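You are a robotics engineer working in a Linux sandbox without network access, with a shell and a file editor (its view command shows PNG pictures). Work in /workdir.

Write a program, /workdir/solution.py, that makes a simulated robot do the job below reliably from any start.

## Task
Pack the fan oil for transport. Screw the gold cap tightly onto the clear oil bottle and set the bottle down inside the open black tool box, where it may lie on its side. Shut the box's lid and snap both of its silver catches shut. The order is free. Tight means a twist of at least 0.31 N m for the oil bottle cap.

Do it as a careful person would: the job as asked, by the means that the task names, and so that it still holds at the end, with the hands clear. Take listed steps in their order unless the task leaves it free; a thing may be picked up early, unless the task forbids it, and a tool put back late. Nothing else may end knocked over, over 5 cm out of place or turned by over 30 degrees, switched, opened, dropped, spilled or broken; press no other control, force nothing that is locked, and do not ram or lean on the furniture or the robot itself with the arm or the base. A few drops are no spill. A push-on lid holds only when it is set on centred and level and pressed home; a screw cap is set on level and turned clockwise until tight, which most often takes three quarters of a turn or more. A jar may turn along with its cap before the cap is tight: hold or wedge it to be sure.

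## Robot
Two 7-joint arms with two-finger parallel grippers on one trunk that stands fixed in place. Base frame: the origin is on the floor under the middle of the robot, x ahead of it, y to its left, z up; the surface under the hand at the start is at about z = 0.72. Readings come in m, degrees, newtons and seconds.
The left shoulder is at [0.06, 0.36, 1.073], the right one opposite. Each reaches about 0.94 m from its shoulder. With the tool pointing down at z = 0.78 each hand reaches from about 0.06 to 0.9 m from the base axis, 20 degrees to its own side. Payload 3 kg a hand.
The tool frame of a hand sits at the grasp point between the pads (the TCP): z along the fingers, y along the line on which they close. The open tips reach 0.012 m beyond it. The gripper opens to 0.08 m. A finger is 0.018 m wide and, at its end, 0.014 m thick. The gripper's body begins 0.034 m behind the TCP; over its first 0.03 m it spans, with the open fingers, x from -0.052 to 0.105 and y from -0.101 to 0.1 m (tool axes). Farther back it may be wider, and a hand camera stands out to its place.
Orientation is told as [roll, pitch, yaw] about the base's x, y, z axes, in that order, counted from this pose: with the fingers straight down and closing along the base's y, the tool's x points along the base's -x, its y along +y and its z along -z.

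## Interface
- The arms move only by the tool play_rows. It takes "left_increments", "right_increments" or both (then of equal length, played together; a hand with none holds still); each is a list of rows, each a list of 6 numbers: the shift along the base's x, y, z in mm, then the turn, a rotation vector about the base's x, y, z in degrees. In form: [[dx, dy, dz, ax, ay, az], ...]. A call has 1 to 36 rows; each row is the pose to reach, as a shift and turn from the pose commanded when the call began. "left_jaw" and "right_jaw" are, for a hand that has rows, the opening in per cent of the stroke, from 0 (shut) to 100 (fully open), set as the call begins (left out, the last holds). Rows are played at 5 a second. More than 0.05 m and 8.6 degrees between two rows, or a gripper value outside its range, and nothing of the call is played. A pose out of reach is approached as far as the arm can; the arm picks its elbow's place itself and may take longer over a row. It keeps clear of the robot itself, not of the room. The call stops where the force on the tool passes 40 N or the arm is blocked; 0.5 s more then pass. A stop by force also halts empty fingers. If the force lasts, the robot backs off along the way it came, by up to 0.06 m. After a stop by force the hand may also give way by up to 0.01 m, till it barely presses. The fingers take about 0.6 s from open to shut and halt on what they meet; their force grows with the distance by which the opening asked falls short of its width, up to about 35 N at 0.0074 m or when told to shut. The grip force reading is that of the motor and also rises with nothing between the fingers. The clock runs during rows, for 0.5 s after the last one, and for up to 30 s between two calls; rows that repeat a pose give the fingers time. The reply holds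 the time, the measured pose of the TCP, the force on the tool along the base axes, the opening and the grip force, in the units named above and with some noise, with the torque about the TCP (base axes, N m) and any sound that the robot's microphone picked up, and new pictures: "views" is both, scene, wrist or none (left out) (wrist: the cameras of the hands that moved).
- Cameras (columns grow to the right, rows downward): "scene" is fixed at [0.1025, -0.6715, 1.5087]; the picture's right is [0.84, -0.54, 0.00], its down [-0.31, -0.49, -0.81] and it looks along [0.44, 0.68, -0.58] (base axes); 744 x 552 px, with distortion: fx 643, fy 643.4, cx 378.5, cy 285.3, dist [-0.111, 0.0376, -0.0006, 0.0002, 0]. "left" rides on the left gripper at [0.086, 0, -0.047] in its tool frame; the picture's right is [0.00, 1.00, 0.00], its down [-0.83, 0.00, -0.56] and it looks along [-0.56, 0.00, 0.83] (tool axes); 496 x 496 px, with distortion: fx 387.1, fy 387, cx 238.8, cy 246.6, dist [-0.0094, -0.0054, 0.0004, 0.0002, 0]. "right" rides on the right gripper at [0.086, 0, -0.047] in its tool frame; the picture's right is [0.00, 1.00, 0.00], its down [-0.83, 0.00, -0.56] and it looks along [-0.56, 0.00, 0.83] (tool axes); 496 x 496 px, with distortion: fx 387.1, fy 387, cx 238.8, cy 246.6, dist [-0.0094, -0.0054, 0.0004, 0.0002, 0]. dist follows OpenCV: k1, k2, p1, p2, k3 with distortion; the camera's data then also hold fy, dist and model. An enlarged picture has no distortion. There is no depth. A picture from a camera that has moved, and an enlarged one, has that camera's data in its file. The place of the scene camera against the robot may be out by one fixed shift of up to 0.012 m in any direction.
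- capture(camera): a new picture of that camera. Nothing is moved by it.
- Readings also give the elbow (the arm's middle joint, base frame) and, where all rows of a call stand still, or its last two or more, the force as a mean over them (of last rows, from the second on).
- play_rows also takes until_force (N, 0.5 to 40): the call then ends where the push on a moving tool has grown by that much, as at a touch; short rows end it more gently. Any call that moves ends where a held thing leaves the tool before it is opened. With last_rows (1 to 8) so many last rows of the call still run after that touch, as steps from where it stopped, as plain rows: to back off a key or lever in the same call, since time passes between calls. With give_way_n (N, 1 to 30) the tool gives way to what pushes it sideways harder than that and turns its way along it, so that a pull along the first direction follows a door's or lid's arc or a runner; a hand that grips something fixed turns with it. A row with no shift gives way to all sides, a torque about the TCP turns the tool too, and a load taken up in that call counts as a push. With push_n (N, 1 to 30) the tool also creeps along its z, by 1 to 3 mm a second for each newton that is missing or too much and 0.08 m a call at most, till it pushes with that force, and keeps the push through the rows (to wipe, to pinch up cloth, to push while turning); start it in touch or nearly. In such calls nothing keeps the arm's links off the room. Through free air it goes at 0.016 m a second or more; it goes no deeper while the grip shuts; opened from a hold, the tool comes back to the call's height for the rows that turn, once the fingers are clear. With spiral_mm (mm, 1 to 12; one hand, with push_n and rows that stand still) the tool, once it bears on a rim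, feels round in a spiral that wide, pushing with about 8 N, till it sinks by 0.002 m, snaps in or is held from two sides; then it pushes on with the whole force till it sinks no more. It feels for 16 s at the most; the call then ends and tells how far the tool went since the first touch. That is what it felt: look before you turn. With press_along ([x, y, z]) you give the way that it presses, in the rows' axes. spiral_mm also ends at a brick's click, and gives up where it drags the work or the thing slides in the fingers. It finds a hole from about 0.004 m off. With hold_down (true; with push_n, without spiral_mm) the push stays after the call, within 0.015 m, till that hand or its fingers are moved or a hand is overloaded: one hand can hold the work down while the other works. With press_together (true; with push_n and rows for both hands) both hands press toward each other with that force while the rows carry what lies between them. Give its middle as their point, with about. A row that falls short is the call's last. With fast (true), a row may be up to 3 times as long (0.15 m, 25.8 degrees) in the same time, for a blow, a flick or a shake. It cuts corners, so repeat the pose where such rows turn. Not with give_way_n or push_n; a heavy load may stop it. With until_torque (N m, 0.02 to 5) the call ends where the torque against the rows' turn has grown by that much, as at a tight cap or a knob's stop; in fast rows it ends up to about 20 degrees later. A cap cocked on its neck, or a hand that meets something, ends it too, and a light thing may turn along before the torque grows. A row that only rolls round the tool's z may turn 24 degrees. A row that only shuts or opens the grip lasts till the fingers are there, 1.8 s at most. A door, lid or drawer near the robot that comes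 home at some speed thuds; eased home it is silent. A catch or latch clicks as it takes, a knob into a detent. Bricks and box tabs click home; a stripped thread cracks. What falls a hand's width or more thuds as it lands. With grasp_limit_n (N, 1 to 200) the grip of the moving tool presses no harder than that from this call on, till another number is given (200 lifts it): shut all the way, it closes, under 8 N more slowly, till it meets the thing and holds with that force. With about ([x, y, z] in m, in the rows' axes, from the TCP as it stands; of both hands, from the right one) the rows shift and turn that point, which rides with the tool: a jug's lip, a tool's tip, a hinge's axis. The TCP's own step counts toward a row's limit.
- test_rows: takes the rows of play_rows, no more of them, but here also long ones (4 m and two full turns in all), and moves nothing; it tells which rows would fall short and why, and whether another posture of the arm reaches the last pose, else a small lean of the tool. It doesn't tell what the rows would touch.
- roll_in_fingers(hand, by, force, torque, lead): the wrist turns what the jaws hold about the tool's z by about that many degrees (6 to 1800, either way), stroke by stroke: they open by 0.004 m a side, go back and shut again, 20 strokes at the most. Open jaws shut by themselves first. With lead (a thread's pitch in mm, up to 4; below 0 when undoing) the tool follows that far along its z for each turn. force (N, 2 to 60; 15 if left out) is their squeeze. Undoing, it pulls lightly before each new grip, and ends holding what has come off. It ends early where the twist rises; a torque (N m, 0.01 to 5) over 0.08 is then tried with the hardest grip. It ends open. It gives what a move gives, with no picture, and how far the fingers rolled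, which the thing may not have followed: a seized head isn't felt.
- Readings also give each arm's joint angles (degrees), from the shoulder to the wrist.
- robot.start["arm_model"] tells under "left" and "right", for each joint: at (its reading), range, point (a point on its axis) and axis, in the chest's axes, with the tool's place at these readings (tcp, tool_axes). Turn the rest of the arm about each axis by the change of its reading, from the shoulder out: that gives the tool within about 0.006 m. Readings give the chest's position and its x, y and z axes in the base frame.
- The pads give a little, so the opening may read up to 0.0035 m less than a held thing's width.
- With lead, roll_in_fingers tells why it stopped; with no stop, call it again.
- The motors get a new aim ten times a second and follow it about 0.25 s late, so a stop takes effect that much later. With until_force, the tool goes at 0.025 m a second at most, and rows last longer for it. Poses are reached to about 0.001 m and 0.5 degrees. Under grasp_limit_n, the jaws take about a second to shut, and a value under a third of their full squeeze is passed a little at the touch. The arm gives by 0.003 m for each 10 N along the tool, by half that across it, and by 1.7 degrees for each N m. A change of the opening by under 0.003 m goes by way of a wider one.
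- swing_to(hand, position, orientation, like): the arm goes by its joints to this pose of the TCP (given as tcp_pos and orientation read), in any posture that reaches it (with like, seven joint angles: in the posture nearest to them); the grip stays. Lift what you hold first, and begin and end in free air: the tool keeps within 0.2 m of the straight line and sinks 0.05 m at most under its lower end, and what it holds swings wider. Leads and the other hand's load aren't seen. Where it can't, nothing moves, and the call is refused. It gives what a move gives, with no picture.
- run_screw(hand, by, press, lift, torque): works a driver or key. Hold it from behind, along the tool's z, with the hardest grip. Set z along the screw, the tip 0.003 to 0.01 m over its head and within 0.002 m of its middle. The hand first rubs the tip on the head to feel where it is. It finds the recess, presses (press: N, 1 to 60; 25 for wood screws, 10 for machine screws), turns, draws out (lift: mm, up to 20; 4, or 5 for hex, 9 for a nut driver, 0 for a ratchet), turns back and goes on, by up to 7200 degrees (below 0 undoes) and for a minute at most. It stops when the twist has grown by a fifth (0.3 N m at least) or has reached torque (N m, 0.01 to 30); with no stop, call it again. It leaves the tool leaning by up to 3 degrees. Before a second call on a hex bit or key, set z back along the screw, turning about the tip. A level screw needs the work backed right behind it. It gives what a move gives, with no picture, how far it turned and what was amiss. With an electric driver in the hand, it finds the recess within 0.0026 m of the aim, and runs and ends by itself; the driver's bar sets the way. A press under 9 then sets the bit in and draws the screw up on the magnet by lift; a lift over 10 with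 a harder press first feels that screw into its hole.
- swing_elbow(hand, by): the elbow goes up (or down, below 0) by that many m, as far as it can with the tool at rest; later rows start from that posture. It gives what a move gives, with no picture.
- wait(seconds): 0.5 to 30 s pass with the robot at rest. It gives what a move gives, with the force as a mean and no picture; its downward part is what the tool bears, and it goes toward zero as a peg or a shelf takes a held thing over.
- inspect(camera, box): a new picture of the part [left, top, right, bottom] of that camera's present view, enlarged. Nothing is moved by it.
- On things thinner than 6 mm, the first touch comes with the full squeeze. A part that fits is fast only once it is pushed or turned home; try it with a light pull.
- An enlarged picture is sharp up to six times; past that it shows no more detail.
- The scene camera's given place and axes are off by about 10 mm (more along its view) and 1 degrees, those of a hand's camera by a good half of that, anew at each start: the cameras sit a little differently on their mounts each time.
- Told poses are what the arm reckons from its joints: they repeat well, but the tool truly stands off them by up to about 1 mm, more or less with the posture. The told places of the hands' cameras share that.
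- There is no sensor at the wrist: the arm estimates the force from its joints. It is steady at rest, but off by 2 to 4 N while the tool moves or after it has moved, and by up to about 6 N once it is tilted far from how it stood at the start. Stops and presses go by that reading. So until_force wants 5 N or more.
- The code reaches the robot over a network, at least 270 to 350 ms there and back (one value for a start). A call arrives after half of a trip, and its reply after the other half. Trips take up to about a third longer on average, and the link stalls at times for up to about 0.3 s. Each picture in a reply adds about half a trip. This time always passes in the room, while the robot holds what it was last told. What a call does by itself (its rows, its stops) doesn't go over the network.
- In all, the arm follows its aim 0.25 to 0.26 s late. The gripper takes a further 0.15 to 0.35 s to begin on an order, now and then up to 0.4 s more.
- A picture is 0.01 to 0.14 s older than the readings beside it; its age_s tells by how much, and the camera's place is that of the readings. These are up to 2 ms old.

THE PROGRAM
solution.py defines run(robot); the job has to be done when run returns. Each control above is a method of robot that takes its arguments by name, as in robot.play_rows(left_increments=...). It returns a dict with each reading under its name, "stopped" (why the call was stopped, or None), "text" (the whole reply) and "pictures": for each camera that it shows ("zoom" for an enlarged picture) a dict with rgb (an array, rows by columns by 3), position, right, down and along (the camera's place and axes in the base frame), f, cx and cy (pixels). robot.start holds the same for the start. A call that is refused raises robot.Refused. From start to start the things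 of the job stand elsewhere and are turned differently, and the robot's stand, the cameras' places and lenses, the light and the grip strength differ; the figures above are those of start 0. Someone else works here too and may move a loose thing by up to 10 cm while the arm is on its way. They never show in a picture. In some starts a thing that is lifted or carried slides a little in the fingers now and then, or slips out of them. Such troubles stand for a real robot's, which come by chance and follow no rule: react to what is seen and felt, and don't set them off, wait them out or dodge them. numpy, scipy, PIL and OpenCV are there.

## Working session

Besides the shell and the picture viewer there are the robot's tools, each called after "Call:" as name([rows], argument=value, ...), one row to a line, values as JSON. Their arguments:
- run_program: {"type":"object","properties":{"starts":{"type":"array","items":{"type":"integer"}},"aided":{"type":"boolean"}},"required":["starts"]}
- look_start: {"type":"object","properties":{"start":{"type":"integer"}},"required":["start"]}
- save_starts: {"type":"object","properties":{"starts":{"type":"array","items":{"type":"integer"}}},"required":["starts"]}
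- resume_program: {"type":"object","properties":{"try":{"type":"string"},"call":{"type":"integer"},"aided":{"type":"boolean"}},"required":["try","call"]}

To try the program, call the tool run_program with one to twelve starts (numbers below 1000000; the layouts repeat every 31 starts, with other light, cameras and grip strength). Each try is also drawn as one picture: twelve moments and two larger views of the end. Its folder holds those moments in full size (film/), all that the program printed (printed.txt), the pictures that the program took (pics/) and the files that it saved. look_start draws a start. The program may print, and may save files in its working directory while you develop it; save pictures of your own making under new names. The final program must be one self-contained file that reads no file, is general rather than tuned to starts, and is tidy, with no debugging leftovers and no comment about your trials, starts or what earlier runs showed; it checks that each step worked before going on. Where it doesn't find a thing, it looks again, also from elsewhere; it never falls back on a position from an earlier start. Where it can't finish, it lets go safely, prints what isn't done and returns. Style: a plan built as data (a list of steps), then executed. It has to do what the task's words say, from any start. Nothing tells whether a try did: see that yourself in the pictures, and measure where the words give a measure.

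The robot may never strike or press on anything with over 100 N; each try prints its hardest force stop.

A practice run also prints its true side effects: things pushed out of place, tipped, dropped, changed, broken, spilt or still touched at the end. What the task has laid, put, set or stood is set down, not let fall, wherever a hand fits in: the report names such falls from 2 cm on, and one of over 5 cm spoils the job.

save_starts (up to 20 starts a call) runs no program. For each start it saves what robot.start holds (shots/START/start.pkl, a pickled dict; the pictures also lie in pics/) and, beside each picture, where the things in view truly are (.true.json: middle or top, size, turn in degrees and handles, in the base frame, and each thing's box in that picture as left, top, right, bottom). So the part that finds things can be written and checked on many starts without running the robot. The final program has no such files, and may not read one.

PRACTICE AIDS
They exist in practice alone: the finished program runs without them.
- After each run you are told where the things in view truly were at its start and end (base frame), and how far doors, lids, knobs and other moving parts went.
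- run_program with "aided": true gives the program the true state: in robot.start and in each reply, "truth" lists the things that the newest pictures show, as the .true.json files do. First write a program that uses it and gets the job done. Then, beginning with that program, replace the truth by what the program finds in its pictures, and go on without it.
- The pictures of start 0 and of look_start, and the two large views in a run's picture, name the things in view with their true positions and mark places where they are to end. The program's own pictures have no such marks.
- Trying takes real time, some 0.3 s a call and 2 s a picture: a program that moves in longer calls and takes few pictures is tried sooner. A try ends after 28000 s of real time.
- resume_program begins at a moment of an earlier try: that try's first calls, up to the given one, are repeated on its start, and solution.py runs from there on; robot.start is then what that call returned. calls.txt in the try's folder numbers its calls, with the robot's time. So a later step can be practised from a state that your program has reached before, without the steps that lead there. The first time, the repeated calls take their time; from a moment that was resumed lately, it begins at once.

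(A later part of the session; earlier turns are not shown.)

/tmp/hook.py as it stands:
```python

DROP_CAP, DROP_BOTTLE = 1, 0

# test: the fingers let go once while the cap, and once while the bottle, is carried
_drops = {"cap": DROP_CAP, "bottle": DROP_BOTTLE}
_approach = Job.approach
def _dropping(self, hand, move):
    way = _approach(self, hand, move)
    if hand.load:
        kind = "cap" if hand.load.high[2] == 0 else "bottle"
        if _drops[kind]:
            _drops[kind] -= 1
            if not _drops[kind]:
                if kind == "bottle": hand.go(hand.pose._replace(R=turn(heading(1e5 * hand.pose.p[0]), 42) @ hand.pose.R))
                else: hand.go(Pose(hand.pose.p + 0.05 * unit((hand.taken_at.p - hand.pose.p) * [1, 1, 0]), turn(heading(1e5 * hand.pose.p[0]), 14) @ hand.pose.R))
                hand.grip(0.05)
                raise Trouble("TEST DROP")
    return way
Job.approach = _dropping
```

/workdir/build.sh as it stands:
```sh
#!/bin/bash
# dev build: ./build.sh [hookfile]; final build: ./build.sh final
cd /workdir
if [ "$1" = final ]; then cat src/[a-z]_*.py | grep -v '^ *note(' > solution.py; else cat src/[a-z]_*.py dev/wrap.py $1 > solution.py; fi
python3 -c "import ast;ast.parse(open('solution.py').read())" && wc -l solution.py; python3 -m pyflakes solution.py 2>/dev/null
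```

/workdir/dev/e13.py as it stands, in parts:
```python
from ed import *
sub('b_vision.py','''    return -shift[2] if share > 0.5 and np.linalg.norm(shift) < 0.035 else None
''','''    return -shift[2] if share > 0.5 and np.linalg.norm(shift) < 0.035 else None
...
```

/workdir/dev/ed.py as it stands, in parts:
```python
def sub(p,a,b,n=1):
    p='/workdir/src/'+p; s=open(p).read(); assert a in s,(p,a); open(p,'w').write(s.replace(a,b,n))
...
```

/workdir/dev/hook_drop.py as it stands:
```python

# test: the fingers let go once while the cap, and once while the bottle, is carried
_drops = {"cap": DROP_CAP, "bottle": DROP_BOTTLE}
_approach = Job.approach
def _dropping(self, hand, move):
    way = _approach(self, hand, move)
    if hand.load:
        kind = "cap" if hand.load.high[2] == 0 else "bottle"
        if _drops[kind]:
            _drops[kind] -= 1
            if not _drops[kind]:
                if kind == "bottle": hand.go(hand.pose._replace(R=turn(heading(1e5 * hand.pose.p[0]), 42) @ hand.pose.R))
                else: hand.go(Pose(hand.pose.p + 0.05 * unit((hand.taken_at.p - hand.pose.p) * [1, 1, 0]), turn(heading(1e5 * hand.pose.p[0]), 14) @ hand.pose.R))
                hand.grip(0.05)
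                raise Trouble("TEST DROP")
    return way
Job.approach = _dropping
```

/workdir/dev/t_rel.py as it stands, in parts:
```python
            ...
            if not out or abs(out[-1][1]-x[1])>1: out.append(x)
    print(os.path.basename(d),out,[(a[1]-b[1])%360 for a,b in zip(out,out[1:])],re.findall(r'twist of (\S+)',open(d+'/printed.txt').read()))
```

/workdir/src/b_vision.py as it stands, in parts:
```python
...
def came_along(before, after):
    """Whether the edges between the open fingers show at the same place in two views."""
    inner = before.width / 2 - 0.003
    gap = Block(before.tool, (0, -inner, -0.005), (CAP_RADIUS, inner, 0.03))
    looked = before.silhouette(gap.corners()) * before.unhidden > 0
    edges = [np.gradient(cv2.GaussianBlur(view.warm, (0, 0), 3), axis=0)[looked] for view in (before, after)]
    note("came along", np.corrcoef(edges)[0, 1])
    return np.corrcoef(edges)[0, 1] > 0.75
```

```bash
cd /workdir/dev; grep -h "^DROP_CAP" ../runs/02[5789]_*/solution.py ../runs/030_*/solution.py | uniq -c; python3 - <<'E'
from ed import *
sub('b_vision.py','return np.corrcoef(edges)[0, 1] > 0.75','return np.corrcoef(edges)[0, 1] > 0.65')
E
(echo; echo "DROP_CAP, DROP_BOTTLE = 1, 1"; cat hook_drop.py) > /tmp/hook.py; cd ..; ./build.sh /tmp/hook.py
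```

```text
      8 DROP_CAP, DROP_BOTTLE = 0, 1
      9 DROP_CAP, DROP_BOTTLE = 1, 0
1972 solution.py
```

Call:
run_program(starts=[1551,1554,1562,1564,1552,1557], aided=true)

```text
start 1551: the program ran to its end; ended at 729 s after 368 calls; force stops 0; side effects: oil bottle/cap was dropped, not set down; picture: runs/049_start1551/film.png
truly, at the start (base frame, m): oil bottle middle [0.512, 0.01, 0.786], turned 0.0 degrees; tool box top [0.636, -0.328, 0.724], turned -58.0 degrees; tool box lid middle [0.784, -0.236, 0.938], turned to 105.0 degrees (shut 0.0, open 105.0); right tool box catch middle [0.586, -0.491, 0.828], turned to 60.1 degrees (shut 0.0, open 100.0); left tool box catch middle [0.468, -0.3, 0.828], turned to 60.1 degrees (shut 0.0, open 100.0)
truly, at the end (base frame, m): tool box lid middle [0.642, -0.332, 0.887], turned to -0.0 degrees (shut 0.0, open 105.0); right tool box catch middle [0.598, -0.484, 0.843], turned to 0.1 degrees (shut 0.0, open 100.0); left tool box catch middle [0.49, -0.288, 0.843], turned to 0.1 degrees (shut 0.0, open 100.0)
truly, parts that move: tool box lid turns from 0 (shut) to 105 (open) degrees: 105 at the start, -0 to 105 on the way, -0 at the end; right tool box catch turns from 0 (shut) to 100 (open) degrees: 60.1 at the start, 0.1 to 60.4 on the way, 0.1 at the end; left tool box catch turns from 0 (shut) to 100 (open) degrees: 60.1 at the start, 0.1 to 60.4 on the way, 0.1 at the end; left table drawer slides from 0 (shut) to 300 (open) mm: 0 at the start, 0 to 0 on the way, 0 at the end; rim ring clip turns from 0 (shut) to 80 (open) degrees: 80 at the start, 80 to 80 on the way, 80 at the end; right table drawer slides from 0 (shut) to 300 (open) mm: 0 at the start, 0 to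 0 on the way, 0 at the end
Couldn't set the cap on the bottle: TEST DROP
Couldn't tighten the cap: TEST DROP
The cap took a twist of 0.53 N m.
The oil is packed.

start 1554: the program ran to its end; ended at 528 s after 285 calls; force stops 0; side effects: none; picture: runs/049_start1554/film.png
truly, at the start (base frame, m): oil bottle middle [0.496, 0.191, 0.786], turned 169.0 degrees; tool box top [0.558, -0.098, 0.724], turned 103.0 degrees; tool box lid middle [0.388, -0.139, 0.938], turned to 105.0 degrees (shut 0.0, open 105.0); right tool box catch middle [0.656, 0.041, 0.828], turned to 60.1 degrees (shut 0.0, open 100.0); left tool box catch middle [0.709, -0.177, 0.828], turned to 60.1 degrees (shut 0.0, open 100.0)
truly, at the end (base frame, m): oil bottle middle [0.607, 0.301, 0.786], turned 169.0 degrees; tool box top [0.558, -0.098, 0.724], turned 103.0 degrees; tool box lid middle [0.388, -0.139, 0.938], turned to 105.0 degrees (shut 0.0, open 105.0); right tool box catch middle [0.657, 0.041, 0.828], turned to 60.2 degrees (shut 0.0, open 100.0); left tool box catch middle [0.709, -0.177, 0.828], turned to 60.2 degrees (shut 0.0, open 100.0)
truly, parts that move: tool box lid turns from 0 (shut) to 105 (open) degrees: 105 at the start, 105 to 105 on the way, 105 at the end; right tool box catch turns from 0 (shut) to 100 (open) degrees: 60.1 at the start, 60.1 to 60.2 on the way, 60.2 at the end; left tool box catch turns from 0 (shut) to 100 (open) degrees: 60.1 at the start, 60.1 to 60.2 on the way, 60.2 at the end; left table drawer slides from 0 (shut) to 300 (open) mm: 0 at the start, 0 to 0 on the way, 0 at the end; rim ring clip turns from 0 (shut) to 80 (open) degrees: 80 at the start, 80 to 80 on the way, 80 at the end; right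 table drawer slides from 0 (shut) to 300 (open) mm: 0 at the start, 0 to 0 on the way, 0 at the end
Couldn't set the cap on the bottle: TEST DROP
Couldn't see that the cap stands on its rim: the left hand can't get there
Couldn't see that the cap stands on its rim: the left hand can't get there
Couldn't see that the cap stands on its rim: the left hand can't get there
Couldn't see that the cap stands on its rim: the left hand can't get there
Couldn't see that the cap stands on its rim: the left hand can't get there
Not achieved: the cap is tight; the bottle is in the box; the lid is shut; the left catch is shut; the right catch is shut

start 1562: the program ran to its end; ended at 758 s after 391 calls; force stops 0; side effects: oil bottle/cap was dropped, not set down; picture: runs/049_start1562/film.png
truly, at the start (base frame, m): oil bottle middle [0.455, 0.194, 0.786], turned 174.0 degrees; tool box top [0.566, -0.095, 0.724], turned 175.0 degrees; tool box lid middle [0.55, -0.269, 0.938], turned to 105.0 degrees (shut 0.0, open 105.0); right tool box catch middle [0.467, 0.043, 0.828], turned to 60.1 degrees (shut 0.0, open 100.0); left tool box catch middle [0.69, 0.022, 0.828], turned to 60.1 degrees (shut 0.0, open 100.0)
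truly, at the end (base frame, m): oil bottle middle [0.604, -0.041, 0.79], turned -4.0 degrees; tool box lid middle [0.566, -0.093, 0.887], turned to -0.0 degrees (shut 0.0, open 105.0); right tool box catch middle [0.465, 0.029, 0.843], turned to 0.0 degrees (shut 0.0, open 100.0); left tool box catch middle [0.688, 0.008, 0.843], turned to 0.0 degrees (shut 0.0, open 100.0)
truly, parts that move: tool box lid turns from 0 (shut) to 105 (open) degrees: 105 at the start, -0 to 105 on the way, -0 at the end; right tool box catch turns from 0 (shut) to 100 (open) degrees: 60.1 at the start, 0 to 60.4 on the way, 0 at the end; left tool box catch turns from 0 (shut) to 100 (open) degrees: 60.1 at the start, 0 to 60.3 on the way, 0 at the end; left table drawer slides from 0 (shut) to 300 (open) mm: 0 at the start, 0 to 0 on the way, 0 at the end; rim ring clip turns from 0 (shut) to 80 (open) degrees: 80 at the start, 80 to 80 on the way, 80 at the end
Couldn't set the cap on the bottle: TEST DROP
Couldn't bring the bottle near the right hand: TEST DROP
The cap took a twist of 0.50 N m.
The oil is packed.

start 1564: the program ran to its end; ended at 845 s after 449 calls; force stops 0; side effects: oil bottle/cap was dropped, not set down; picture: runs/049_start1564/film.png
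truly, at the start (base frame, m): oil bottle middle [0.543, 0.184, 0.786], turned -179.0 degrees; tool box top [0.628, -0.354, 0.724], turned -115.0 degrees; tool box lid middle [0.786, -0.429, 0.938], turned to 105.0 degrees (shut 0.0, open 105.0); right tool box catch middle [0.464, -0.4, 0.828], turned to 60.1 degrees (shut 0.0, open 100.0); left tool box catch middle [0.56, -0.198, 0.828], turned to 60.1 degrees (shut 0.0, open 100.0)
truly, at the end (base frame, m): tool box lid middle [0.627, -0.353, 0.887], turned to -0.0 degrees (shut 0.0, open 105.0); right tool box catch middle [0.477, -0.406, 0.843], turned to 0.1 degrees (shut 0.0, open 100.0); left tool box catch middle [0.574, -0.204, 0.843], turned to 0.1 degrees (shut 0.0, open 100.0)
truly, parts that move: tool box lid turns from 0 (shut) to 105 (open) degrees: 105 at the start, -0 to 105 on the way, -0 at the end; right tool box catch turns from 0 (shut) to 100 (open) degrees: 60.1 at the start, 0.1 to 60.3 on the way, 0.1 at the end; left tool box catch turns from 0 (shut) to 100 (open) degrees: 60.1 at the start, 0.1 to 60.3 on the way, 0.1 at the end; left table drawer slides from 0 (shut) to 300 (open) mm: 0 at the start, 0 to 0 on the way, 0 at the end; rim ring clip turns from 0 (shut) to 80 (open) degrees: 80 at the start, 80 to 80 on the way, 80 at the end; right table drawer slides from 0 (shut) to 300 (open) mm: 0 at the start, 0 to 0 on the way, 0 at the end
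Couldn't set the cap on the bottle: TEST DROP
Couldn't tighten the cap: TEST DROP
The cap took a twist of 0.51 N m.
The oil is packed.

start 1552: the program ran to its end; ended at 488 s after 272 calls; force stops 0; side effects: none; picture: runs/049_start1552/film.png
truly, at the start (base frame, m): oil bottle middle [0.585, 0.072, 0.786], turned 58.0 degrees; tool box top [0.483, -0.215, 0.724], turned 97.0 degrees; tool box lid middle [0.31, -0.237, 0.938], turned to 105.0 degrees (shut 0.0, open 105.0); right tool box catch middle [0.596, -0.088, 0.828], turned to 60.1 degrees (shut 0.0, open 100.0); left tool box catch middle [0.624, -0.31, 0.828], turned to 60.1 degrees (shut 0.0, open 100.0)
truly, at the end (base frame, m): oil bottle middle [0.608, 0.165, 0.786], turned 58.0 degrees; tool box top [0.483, -0.215, 0.724], turned 97.0 degrees; tool box lid middle [0.31, -0.237, 0.938], turned to 105.0 degrees (shut 0.0, open 105.0); right tool box catch middle [0.596, -0.088, 0.828], turned to 60.1 degrees (shut 0.0, open 100.0); left tool box catch middle [0.624, -0.31, 0.828], turned to 60.1 degrees (shut 0.0, open 100.0)
truly, parts that move: tool box lid turns from 0 (shut) to 105 (open) degrees: 105 at the start, 105 to 105 on the way, 105 at the end; right tool box catch turns from 0 (shut) to 100 (open) degrees: 60.1 at the start, 60.1 to 60.1 on the way, 60.1 at the end; left tool box catch turns from 0 (shut) to 100 (open) degrees: 60.1 at the start, 60.1 to 60.1 on the way, 60.1 at the end; left table drawer slides from 0 (shut) to 300 (open) mm: 0 at the start, 0 to 0 on the way, 0 at the end; rim ring clip turns from 0 (shut) to 80 (open) degrees: 80 at the start, 80 to 80 on the way, 80 at the end
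Couldn't set the cap on the bottle: TEST DROP
Couldn't see that the cap stands on its rim: the left hand can't get there
Couldn't see that the cap stands on its rim: the left hand can't get there
Couldn't see that the cap stands on its rim: the left hand can't get there
Couldn't see that the cap stands on its rim: the left hand can't get there
Couldn't see that the cap stands on its rim: the left hand can't get there
Not achieved: the cap is tight; the bottle is in the box; the lid is shut; the left catch is shut; the right catch is shut

start 1557: the program ran to its end; ended at 1054 s after 556 calls; force stops 1, the hardest at 40 N; side effects: grease brush was pushed out of place; picture: runs/049_start1557/film.png
truly, at the start (base frame, m): oil bottle middle [0.615, 0.125, 0.786], turned -64.0 degrees; tool box top [0.658, -0.302, 0.724], turned 97.0 degrees; tool box lid middle [0.485, -0.325, 0.938], turned to 105.0 degrees (shut 0.0, open 105.0); right tool box catch middle [0.771, -0.175, 0.828], turned to 60.1 degrees (shut 0.0, open 100.0); left tool box catch middle [0.799, -0.397, 0.828], turned to 60.1 degrees (shut 0.0, open 100.0)
truly, at the end (base frame, m): tool box lid middle [0.66, -0.301, 0.887], turned to -0.0 degrees (shut 0.0, open 105.0); right tool box catch middle [0.756, -0.175, 0.843], turned to 0.0 degrees (shut 0.0, open 100.0); left tool box catch middle [0.785, -0.397, 0.843], turned to 0.0 degrees (shut 0.0, open 100.0)
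truly, parts that move: tool box lid turns from 0 (shut) to 105 (open) degrees: 105 at the start, -0 to 105 on the way, -0 at the end; right tool box catch turns from 0 (shut) to 100 (open) degrees: 60.1 at the start, 0 to 60.4 on the way, 0 at the end; left tool box catch turns from 0 (shut) to 100 (open) degrees: 60.1 at the start, 0 to 60.3 on the way, 0 at the end; left table drawer slides from 0 (shut) to 300 (open) mm: 0 at the start, 0 to 0 on the way, 0 at the end; rim ring clip turns from 0 (shut) to 80 (open) degrees: 80 at the start, 80 to 80 on the way, 80 at the end; right table drawer slides from 0 (shut) to 300 (open) mm: 0 at the start, 0 to 0 on the way, 0 at the end
Couldn't set the cap on the bottle: the left hand lost what it held
Couldn't set the cap on the bottle: TEST DROP
Couldn't pick up the cap: the fingers missed
Couldn't set the cap on the bottle: the left hand fell short (out of reach)
Couldn't tighten the cap: TEST DROP
The cap took a twist of 0.52 N m.
The oil is packed.
```

```bash
cd /workdir/dev; for d in ../runs/049_*; do echo -n "$d "; grep -h "came along\|peel" $d/out.txt | awk '{printf "%s ", $NF}'; echo; done; for s in 1554 1552; do echo == $s; awk '/TEST DROP/{f=1} f' ../runs/049_start$s/out.txt | grep -v "  fit\|posture off" | sed -E 's/ ?(tlid=105.0|[rl]tch=60.[0-9])//g' | awk '!/ look /{print} / look /{n++; if(n%10==1)print}' | cut -c1-170 | head -48; done
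```

```text
../runs/049_start1551 -0.1092 0.06794 0.1034 0.02923 0.1636 
../runs/049_start1552 -0.07989 
../runs/049_start1554 0.09475 
../runs/049_start1557 -0.02502 -0.01031 0.1412 0.1755 0.1925 0.1813 0.08389 -0.03106 
../runs/049_start1562 0.03611 -0.05493 0.1599 0.1154 0.07886 -0.007709 0.02086 
../runs/049_start1564 -0.08122 -0.07007 -0.1293 -0.1982 0.05144 0.07236 0.07674 -0.02014 0.07954 
== 1554
  96.2 TROUBLE TEST DROP 
  96.2 STEP free the hands
 105.7 STEP find the things
 105.7   look 14 call 58 l [0.4197 0.4202 1.2506] 0.074 bottle[0.496, 0.191, 0.786]y169.0t0  
 146.8 box Box(0.5586,-0.0991,103.8,105.0) [0.2163,0.6947]
 146.8 edge [ 0.428 -0.3    0.72 ] 0 0.5444
 146.8 found [0.5478 0.1069 0.728 ] 0.9862
 146.8 found [0.495 0.19  0.   ] 0.8294
 146.8 STEP make room for a hand at the cap
 146.8 STEP see that the cap stands on its rim
 163.8   look 24 call 85 l [0.522  0.1049 0.8508] 0.074 bottle[0.496, 0.191, 0.786]y169.0t0 le cap[0.547, 0.112, 0.732]y-166.0t90  
 163.8 on table [0.5476 0.1112 0.732 ] [-0.2353  0.9719  0.    ] 1 0.8958
 163.8 hollow -0.01564 [-0.1165  0.0174] -0.02541
 165.9 on table [0.5475 0.1116 0.732 ] [-0.2801  0.96    0.    ] 1 0.8958
 165.9 hollow -0.1164 [-0.159  -0.0907] -0.02135
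 170.7 on table [0.5483 0.1109 0.732 ] [-0.2448  0.9696  0.    ] 1 0.898
 170.7 hollow 0.01736 [-0.0851  0.1142] -0.2383
 170.7 hands [None,None]
 175.9 spot ring [0.4964 0.1895 0.7181] 0.8987
 181.4 spot ring [0.4955 0.1902 0.7176] 0.8217
 181.4 bias [-0.0006 -0.    ] [0.4961 0.1901 0.83  ]
 181.4 hands [0.6325,None]
 197.4 take [-0.0002  0.0002  0.0003] 0.0185
 203.5   ! 106 row 4 (left hand): the force on the tool changed by as much as w 
 204.9   ! 107 row 3 (left hand): the force on the tool changed by as much as w 
 209.9 came along 0.09475
 212.0 stood [0.6066 0.3012 0.72  ]
 216.1 on table [0.5486 0.1108 0.732 ] [-0.2664  0.9639  0.    ] 1 0.8776
 216.1 hollow -0.0464 [-0.0844  0.1192] -0.06737
 221.2 on table [0.5474 0.1114 0.732 ] [-0.2372  0.9715  0.    ] 1 0.875
 221.2 hollow -0.00215 [-0.1113  0.025 ] -0.3959
 226.7   look 34 call 122 l [0.5423 0.136  0.8509] 0.0425 bottle[0.607, 0.301, 0.786]y169.0t0 le cap[0.547, 0.112, 0.732]y-166.0t90  
 226.7 on table [0.5484 0.1107 0.732 ] [-0.2566  0.9665  0.    ] 1 1
 226.7 hollow -0.003838 [-0.0814  0.1001] -0.3012
 226.7 hands [None,None]
 226.7 hands [None,None]
 230.2 TROUBLE the left hand can't get there 
 230.2 STEP free the hands
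 239.8 STEP find the things
 272.5 box Box(0.5586,-0.0981,103.9,105.0) [0.2064,0.682]
 272.5 edge [ 0.428 -0.3    0.72 ] 0 0.4578
 272.5 found [0.5497 0.1088 0.728 ] 0.9868
 272.5 found [0.605 0.3   0.   ] 0.9359
 272.5 STEP make room for a hand at the cap
 272.5 STEP see that the cap stands on its rim
 284.0 on table [0.5484 0.1103 0.732 ] [0. 0. 1.] 1 0.8542
 284.0 hollow -0.2675 [-0.3452  0.054 ] -0.2615
 288.9   look 44 call 157 l [0.5234 0.1114 0.8505] 0.0725 bottle[0.607, 0.301, 0.786]y169.0t0 le cap[0.547, 0.112, 0.732]y-166.0t90  
== 1552
  90.0 TROUBLE TEST DROP 
  90.0 STEP free the hands
  99.9 STEP find the things
  99.9   look 14 call 56 l [0.4193 0.4201 1.2497] 0.0738 bottle[0.585, 0.072, 0.786]y58.0t0  
 137.4 box Box(0.4829,-0.2142,97.2,105.0) [0.187,0.6412]
 137.4 edge [ 0.38 -0.3   0.72] 0 0.4548
 137.4 found [0.5071 0.0095 0.734 ] 0.9996
 137.4 found [0.59  0.075 0.   ] 0.7806
 137.4 STEP make room for a hand at the cap
 137.4 STEP see that the cap stands on its rim
 152.8   look 24 call 83 l [0.4918 0.0305 0.8505] 0.0738 bottle[0.585, 0.072, 0.786]y58.0t0 le cap[0.504, 0.008, 0.732]y46.0t180  
 152.8 on table [0.5048 0.0074 0.732 ] [0. 0. 1.] 1 0.75
 152.8 hollow 0.3559 [-0.1137  0.5511] -0.4995
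 157.4 on table [0.5066 0.0104 0.732 ] [0.9978 0.0667 0.    ] 0.9998 0.62
 157.4 hollow 0.03359 [-0.1623  0.1502] -0.7127
 166.1 on table [0.5028 0.0085 0.732 ] [0.9876 0.1568 0.    ] 0.9999 0.7347
 166.1 hollow 0.01228 [-0.1537  0.0517] -0.609
 166.1 hands [None,None]
 171.2 spot ring [0.5841 0.0726 0.718 ] 0.8408
 176.3 spot ring [0.5869 0.0722 0.718 ] 0.8187
 176.3 bias [-0.0015  0.    ] [0.5856 0.073  0.83  ]
 176.3 hands [0.5043,0.6014]
 192.0 take [-0.0002 -0.0001  0.    ] 0.0184
 196.6   ! 107 row 4 (left hand): the force on the tool changed by as much as w 
 197.9   ! 108 row 2 (left hand): the force on the tool changed by as much as w 
 202.5 came along -0.07989
 204.3 stood [0.6088 0.1659 0.72  ]
 206.9 on table [0.5049 0.0072 0.732 ] [-0.5114  0.8593  0.    ] 1 0.76
 206.9 hollow -0.1129 [-0.1718 -0.024 ] -0.1518
 210.3 on table [0.505  0.0073 0.732 ] [0. 0. 1.] 1 0.6667
 210.3 hollow 0.3059 [-0.2314  0.4773] -0.5067
 213.6   look 34 call 121 l [0.4914 0.0297 0.8508] 0.0423 bottle[0.608, 0.165, 0.786]y58.0t0 le cap[0.504, 0.008, 0.732]y46.0t180  
 213.6 on table [0.5054 0.0072 0.732 ] [-0.3296  0.9441  0.    ] 1 0.78
 213.6 hollow -0.1313 [-0.1795 -0.0504] -0.1176
 213.6 hands [None,None]
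 213.6 hands [None,None]
 216.9 TROUBLE the left hand can't get there 
 216.9 STEP free the hands
 226.9 STEP find the things
 258.5 box Box(0.4832,-0.2145,97.1,105.0) [0.255,0.6252]
 258.5 edge [ 0.38 -0.3   0.72] 0 0.5175
 258.5 found [0.5056 0.0096 0.736 ] 0.9681
 258.5 found [0.61  0.165 0.   ] 0.9545
 258.5 STEP make room for a hand at the cap
 258.5 STEP see that the cap stands on its rim
 270.2 on table [0.5047 0.0069 0.732 ] [0. 0. 1.] 1 0.7083
 270.2 hollow 0.4295 [-0.251   0.6023] -0.5107
 275.0   look 44 call 156 l [0.4808 0.0023 0.8512] 0.0724 bottle[0.608, 0.165, 0.786]y58.0t0 le cap[0.504, 0.008, 0.732]y46.0t180  
```

```bash
cd /workdir/dev; grep -n "TROUBLE\|40\.\|passe" ../runs/049_start1557/out.txt | grep -v " look " | cut -c1-150 | head; awk '/TEST DROP/{f=1} f' ../runs/049_start1557/out.txt | grep -v "  fit\|posture off\|edge \|box Box" | sed -E 's/ ?(tlid=105.0|[rl]tch=60.[0-9])//g' | awk '/STEP/{s=$0} !/ look /{print} / look /{if(s !~ /find the things/)print}' | cut -c1-170 | head -110
```

```text
51:  82.9 TROUBLE the left hand lost what it held 
100: 184.7 TROUBLE TEST DROP 
147: 284.7   ! 157 row 1 (left hand): the force on the tool passed its limit at 40  
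149: 284.7 TROUBLE the fingers missed 
252: 462.5 TROUBLE the left hand fell short (out of reach) 
283: 545.2   fit 90 60 [ 0.7309  0.3502 40.5064] 0.5682
364: 738.7 TROUBLE TEST DROP 
 184.7 TROUBLE TEST DROP 
 184.7 STEP free the hands
 194.5 STEP find the things
 225.6 found [0.7211 0.3207 0.746 ] 0.7957
 225.6 found [0.615 0.125 0.   ] 0.8778
 225.6 STEP make room for a hand at the cap
 225.6 STEP see that the cap stands on its rim
 238.9   look 36 call 130 l [0.6999 0.336  0.8506] 0.0739 bottle[0.615, 0.125, 0.786]y-64.0t0 le cap[0.724, 0.323, 0.735]y24.0t165  
 238.9 on table [0.7263 0.3229 0.732 ] [0. 0. 1.] 1 0.6818
 238.9 hollow 0.1549 [-0.0073  0.6602] -0.4066
 242.5   look 37 call 132 l [0.6999 0.3056 0.8511] 0.0739 bottle[0.615, 0.125, 0.786]y-64.0t0 le cap[0.724, 0.323, 0.735]y24.0t165  
 242.5 on table [0.7264 0.3233 0.732 ] [0. 0. 1.] 0.8265 0.75
 242.5 hollow 0.4553 [0.0374 1.165 ] -0.9341
 242.5 STEP pick up the cap
 248.3   look 38 call 136 l [0.7261 0.3228 0.8029] 0.0486 bottle[0.615, 0.125, 0.786]y-64.0t0 le cap[0.724, 0.323, 0.735]y24.0t165  
 248.3 spot cap [0.7298 0.3413] 0.9899 0.3448
 251.9   look 39 call 139 l [0.7302 0.3406 0.8018] 0.0486 bottle[0.615, 0.125, 0.786]y-64.0t0 le cap[0.724, 0.323, 0.735]y24.0t165  
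 251.9 spot cap [0.7292 0.3367] 0.9527 0.4516
 257.1   look 40 call 141 l [0.7291 0.3417 0.8018] 0.0486 bottle[0.615, 0.125, 0.786]y-64.0t0 le cap[0.724, 0.323, 0.735]y24.0t165  
 257.1 spot cap [0.7254 0.3222] 1 0.4828
 261.1   look 41 call 144 l [0.7255 0.3221 0.802 ] 0.0486 bottle[0.615, 0.125, 0.786]y-64.0t0 le cap[0.724, 0.323, 0.735]y24.0t165  
 261.1 spot cap [0.7251 0.3227] 1 0.4754
 266.4   look 42 call 146 l [0.7256 0.3225 0.8018] 0.0486 bottle[0.615, 0.125, 0.786]y-64.0t0 le cap[0.724, 0.323, 0.735]y24.0t165  
 266.4 spot cap [0.7243 0.3234] 1 0.7333
 266.4 bias [-0.0005 -0.0001] [0.7248 0.3232 0.732 ]
 278.1   ! 151 row 8 (left hand): the force on the tool changed by as much as w 
 284.7   ! 157 row 1 (left hand): the force on the tool passed its limit at 40  
 284.7 take [0.0005 0.0019 0.0017] 0.032
 284.7 TROUBLE the fingers missed 
 284.7 STEP free the hands
 297.2 STEP find the things
 336.0 found [0.7246 0.3242 0.73  ] 0.9711
 336.0 found [0.615 0.125 0.   ] 0.9589
 336.0 STEP make room for a hand at the cap
 336.0 STEP see that the cap stands on its rim
 350.0   look 53 call 192 l [0.7026 0.3396 0.851 ] 0.056 bottle[0.615, 0.125, 0.786]y-64.0t0 le cap[0.724, 0.326, 0.732]y27.0t180  
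 350.0 on table [0.7237 0.327  0.732 ] [0. 0. 1.] 1 0.7778
 350.0 hollow 0.7565 [0.6737 0.9759] -0.475
 353.4   look 54 call 194 l [0.7023 0.31   0.8509] 0.056 bottle[0.615, 0.125, 0.786]y-64.0t0 le cap[0.724, 0.326, 0.732]y27.0t180  
 353.4 on table [0.723  0.3254 0.732 ] [0. 0. 1.] 0.9901 0.7955
 353.4 hollow 1.163 [1.0222 1.6079] -0.9218
 353.4 hands [0.8137,None]
 373.5 take [-0.0008 -0.0002 -0.0011] 0.024
 379.8   ! 207 row 4 (left hand): the force on the tool changed by as much as w 
 381.1   ! 208 row 2 (left hand): the force on the tool changed by as much as w 
 381.1   look 55 call 209 l [0.7246 0.3343 0.7405] 0.024 bottle[0.615, 0.125, 0.786]y-64.0t0 le cap[0.725, 0.328, 0.739]y10.0t110  
 384.2   look 56 call 212 l [0.724  0.3336 0.7407] 0.048 bottle[0.615, 0.125, 0.786]y-64.0t0 le cap[0.729, 0.341, 0.732]y-1.0t89  
 385.9   look 57 call 214 l [0.7239 0.3426 0.7483] 0.048 bottle[0.615, 0.125, 0.786]y-64.0t0 le cap[0.727, 0.34, 0.732]y-1.0t90  
 385.9 came along -0.02502
 392.1   look 58 call 218 l [0.7022 0.3416 0.851 ] 0.048 bottle[0.615, 0.125, 0.786]y-64.0t0 le cap[0.727, 0.34, 0.732]y-1.0t90  
 392.1 on table [0.7267 0.3408 0.732 ] [0.0439 0.999  0.    ] 1 0.8478
 392.1 hollow 0.1121 [-0.0165  0.4283] -0.2215
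 396.1   look 59 call 220 l [0.7088 0.3059 0.8507] 0.048 bottle[0.615, 0.125, 0.786]y-64.0t0 le cap[0.727, 0.34, 0.732]y-1.0t90  
 396.1 on table [0.7267 0.341  0.732 ] [0.0924 0.9957 0.    ] 0.9253 0.8182
 396.1 hollow 0.02148 [-0.0735  0.4334] -0.6169
 398.3   look 60 call 222 l [0.717  0.3166 0.8512] 0.048 bottle[0.615, 0.125, 0.786]y-64.0t0 le cap[0.727, 0.34, 0.732]y-1.0t90  
 398.3 on table [0.7273 0.341  0.732 ] [-0.0358  0.9994  0.    ] 0.9639 0.8913
 398.3 hollow 0.03872 [-0.0854  0.4812] -0.676
 398.3 hands [0.8627,None]
 410.5 take [-0.0004 -0.0014  0.0016] 0.0234
 416.6   ! 231 row 3 (left hand): the force on the tool changed by as much as w 
 418.0   ! 232 row 3 (left hand): the force on the tool changed by as much as w 
 418.0   look 61 call 233 l [0.7269 0.3496 0.7416] 0.0234 bottle[0.615, 0.125, 0.786]y-64.0t0 le cap[0.727, 0.342, 0.739]y-37.0t23  
 421.2   look 62 call 236 l [0.7263 0.3496 0.7418] 0.0474 bottle[0.615, 0.125, 0.786]y-64.0t0 le cap[0.727, 0.356, 0.732]y-42.0t0  
 422.8   look 63 call 238 l [0.7261 0.3574 0.7496] 0.0474 bottle[0.615, 0.125, 0.786]y-64.0t0 le cap[0.727, 0.356, 0.732]y-42.0t0  
 422.8 came along -0.01031
 429.0   look 64 call 242 l [0.7059 0.3556 0.8514] 0.0474 bottle[0.615, 0.125, 0.786]y-64.0t0 le cap[0.727, 0.356, 0.732]y-42.0t0  
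 429.0 on table [0.7278 0.3566 0.732 ] [0. 0. 1.] 1 0.8
 429.0 hollow -0.04448 [-0.1915  0.0096] 0.3429
 432.0   look 65 call 244 l [0.7021 0.3345 0.8514] 0.0474 bottle[0.615, 0.125, 0.786]y-64.0t0 le cap[0.727, 0.356, 0.732]y-42.0t0  
 432.0 on table [0.7274 0.3563 0.732 ] [0. 0. 1.] 0.9983 0.8864
 432.0 hollow -0.03884 [-0.0512  0.0143] 0.1384
 432.0 STEP pick up the cap
 438.5   look 66 call 248 l [0.7279 0.357  0.802 ] 0.0483 bottle[0.615, 0.125, 0.786]y-64.0t0 le cap[0.727, 0.356, 0.732]y-42.0t0  
 438.5 spot cap [0.7279 0.3569] 1 0.9016
 443.8   look 67 call 250 l [0.7282 0.3557 0.8023] 0.0483 bottle[0.615, 0.125, 0.786]y-64.0t0 le cap[0.727, 0.356, 0.732]y-42.0t0  
 443.8 spot cap [0.7276 0.356 ] 0.9117 0.918
 443.8 bias [0.0003 0.0005] [0.728  0.3564 0.732 ]
 455.4 take [ 0.0012 -0.0021  0.0016] 0.024
 455.4 STEP set the cap on the bottle
 455.4 carry 18 [0.9488,0.8914,0.2562,0]
 462.5 TROUBLE the left hand fell short (out of reach) 
 462.5 STEP free the hands
 463.6 carry 9 [1.146,0.8916,0.2558,0]
 469.8 carried [ 0.  0.  0. -1. -0.  1. -0.]
 469.8   look 68 call 261 l [0.7299 0.3536 0.7992] 0.0237 bottle[0.615, 0.125, 0.786]y-64.0t0 le cap[0.728, 0.351, 0.792]y-47.0t1  
 474.8   ! 262 row 18 (left hand): the force on the tool changed by as much as  
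 476.1   ! 263 row 3 (left hand): the force on the tool changed by as much as w 
 476.1 down [0.0004 0.0004 0.0001]
 478.8   look 69 call 266 l [0.7297 0.3546 0.7392] 0.0477 bottle[0.615, 0.125, 0.786]y-64.0t0 le cap[0.728, 0.352, 0.732]y-46.0t0  
 480.4   look 70 call 268 l [0.7293 0.3547 0.7509] 0.0477 bottle[0.615, 0.125, 0.786]y-64.0t0 le cap[0.728, 0.352, 0.732]y-46.0t0  
 480.4 came along 0.1412
 488.8 STEP find the things
 527.9 found [0.7311 0.3519 0.728 ] 0.9437
 527.9 found [0.615 0.125 0.   ] 0.9463
 527.9 STEP make room for a hand at the cap
 527.9 STEP see that the cap stands on its rim
 545.2   look 81 call 301 l [0.7166 0.3729 0.8512] 0.0477 bottle[0.615, 0.125, 0.786]y-64.0t0 le cap[0.728, 0.352, 0.732]y-46.0t0  
 545.2 on table [0.7287 0.3524 0.732 ] [0. 0. 1.] 1 1
 545.2 hollow -0.06681 [-0.2227  0.0007] 0.3121
 549.4   look 82 call 303 l [0.7101 0.3369 0.851 ] 0.0477 bottle[0.615, 0.125, 0.786]y-64.0t0 le cap[0.728, 0.352, 0.732]y-46.0t0  
 549.4 on table [0.7289 0.3522 0.732 ] [0. 0. 1.] 1 0.9091
 549.4 hollow -0.03949 [-0.1399  0.0041] 0.375
 549.4 STEP pick up the cap
 555.6   look 83 call 307 l [0.7287 0.3534 0.8019] 0.0486 bottle[0.615, 0.125, 0.786]y-64.0t0 le cap[0.728, 0.352, 0.732]y-46.0t0  
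 555.6 spot cap [0.7285 0.3524] 0.9997 0.8197
 560.8   look 84 call 309 l [0.7287 0.3518 0.802 ] 0.0486 bottle[0.615, 0.125, 0.786]y-64.0t0 le cap[0.728, 0.352, 0.732]y-46.0t0  
 560.8 spot cap [0.73   0.3528] 1 0.7213
 560.8 bias [0.0008 0.0001] [0.7293 0.3522 0.732 ]
 571.9 take [ 0.0007 -0.0002  0.0022] 0.0237
```

```bash
cd /workdir; grep -H "lost what" runs/*/printed.txt | sed 's/runs\///; s/\/printed.txt//' | cut -c1-120; ls -d runs/* | wc -l
```

```text
018_start1022:Couldn't tighten the cap: the right hand lost what it held
026_start1574:Couldn't tighten the cap: the right hand lost what it held
031_start1579:Couldn't set the cap on the bottle: the left hand lost what it held
032_start3122:Couldn't set the cap on the bottle: the left hand lost what it held
032_start3127:Couldn't set the cap on the bottle: the left hand lost what it held
034_start668539:Couldn't set the cap on the bottle: the left hand lost what it held
034_start757785:Couldn't stand the bottle in the box: the right hand lost what it held
034_start943110:Couldn't set the cap on the bottle: the left hand lost what it held
035_start479170:Couldn't set the cap on the bottle: the left hand lost what it held
035_start665427:Couldn't tighten the cap: the right hand lost what it held
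035_start859818:Couldn't stand the bottle in the box: the right hand lost what it held
048_start3101:Couldn't set the cap on the bottle: the left hand lost what it held
048_start3107:Couldn't set the cap on the bottle: the left hand lost what it held
049_start1557:Couldn't set the cap on the bottle: the left hand lost what it held
174
```

```bash
cd /workdir; ./build.sh final; grep -n "note(\|truth\|_tb\b\|open(" solution.py; awk 'length>120' solution.py | wc -l; python3 - <<'E'
import ast,re,collections
s=open('/workdir/solution.py').read(); t=ast.parse(s)
names=set()
for n in ast.walk(t):
    if isinstance(n,(ast.FunctionDef,ast.ClassDef)): names.add(n.name)
    elif isinstance(n,ast.Name) and isinstance(n.ctx,ast.Store): names.add(n.id)
    elif isinstance(n,ast.alias): names.add((n.asname or n.name))
c=collections.Counter(re.findall(r'\w+',s))
print('used once:',[n for n in names if c[n]<2])
# unused locals
for f in ast.walk(t):
    if isinstance(f,ast.FunctionDef):
        st={n.id for n in ast.walk(f) if isinstance(n,ast.Name) and isinstance(n.ctx,ast.Store)}|{a.arg for a in f.args.args}
        ld={n.id for n in ast.walk(f) if isinstance(n,ast.Name) and isinstance(n.ctx,ast.Load)}
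        if st-ld-{'_','self'}: print(f.name,st-ld-{'_','self'})
print(len(re.findall(r'\n\n\n\n',s)))
E
grep -n "def release" -A18 solution.py; grep -n "def came_along" -A8 solution.py; cp solution.py /tmp/final_050.py; rm -rf dev/src_v6; cp -r src dev/src_v6
```

```text
1843 solution.py
0
used once: ['run', '__matmul__']
0
1437:def release(job, hand, clear, ease=0.0005):
1438-    """Takes the push off what the fingers hold, opens them and goes clear.
1439-
1440-    A thing that clings to a pad is pressed down again and peeled off by a tilt of the tool.
1441-    """
1442-    hand.play([hand.pose.shifted(ease * UP)])
1443-    hand.let_go()
1444-    here, tilts = hand.pose, [12, -12, 20, -20]
1445-    while hand.takes_along(clear):
1446-        require(tilts, "it clings to a finger")
1447-        pressed = here.shifted(-0.003 * UP)
1448-        peel = Option([pressed, Pose(pressed.p, turn(here.R[:, 1], tilts.pop(0)) @ here.R), here])
1449-        fits = hand.plan([peel], job.room(hand, TABLE, bottle=False), onward=True)
1450-        hand.play(peel.way if fits else [here], step=0.005, angle=3)
1451-    hand.go(clear)
1452-
1453-
1454-def plan_on_table(job, options, radius=CAP_RADIUS):
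1455-    fixed = job.fixtures(TABLE) + job.standing_bottle()
704:def came_along(before, after):
705-    """Whether the edges between the open fingers show at the same place in two views."""
706-    inner = before.width / 2 - 0.003
707-    gap = Block(before.tool, (0, -inner, -0.005), (CAP_RADIUS, inner, 0.03))
708-    looked = before.silhouette(gap.corners()) * before.unhidden > 0
709-    edges = [np.gradient(cv2.GaussianBlur(view.warm, (0, 0), 3), axis=0)[looked] for view in (before, after)]
710-    return np.corrcoef(edges)[0, 1] > 0.65
711-
712-
```

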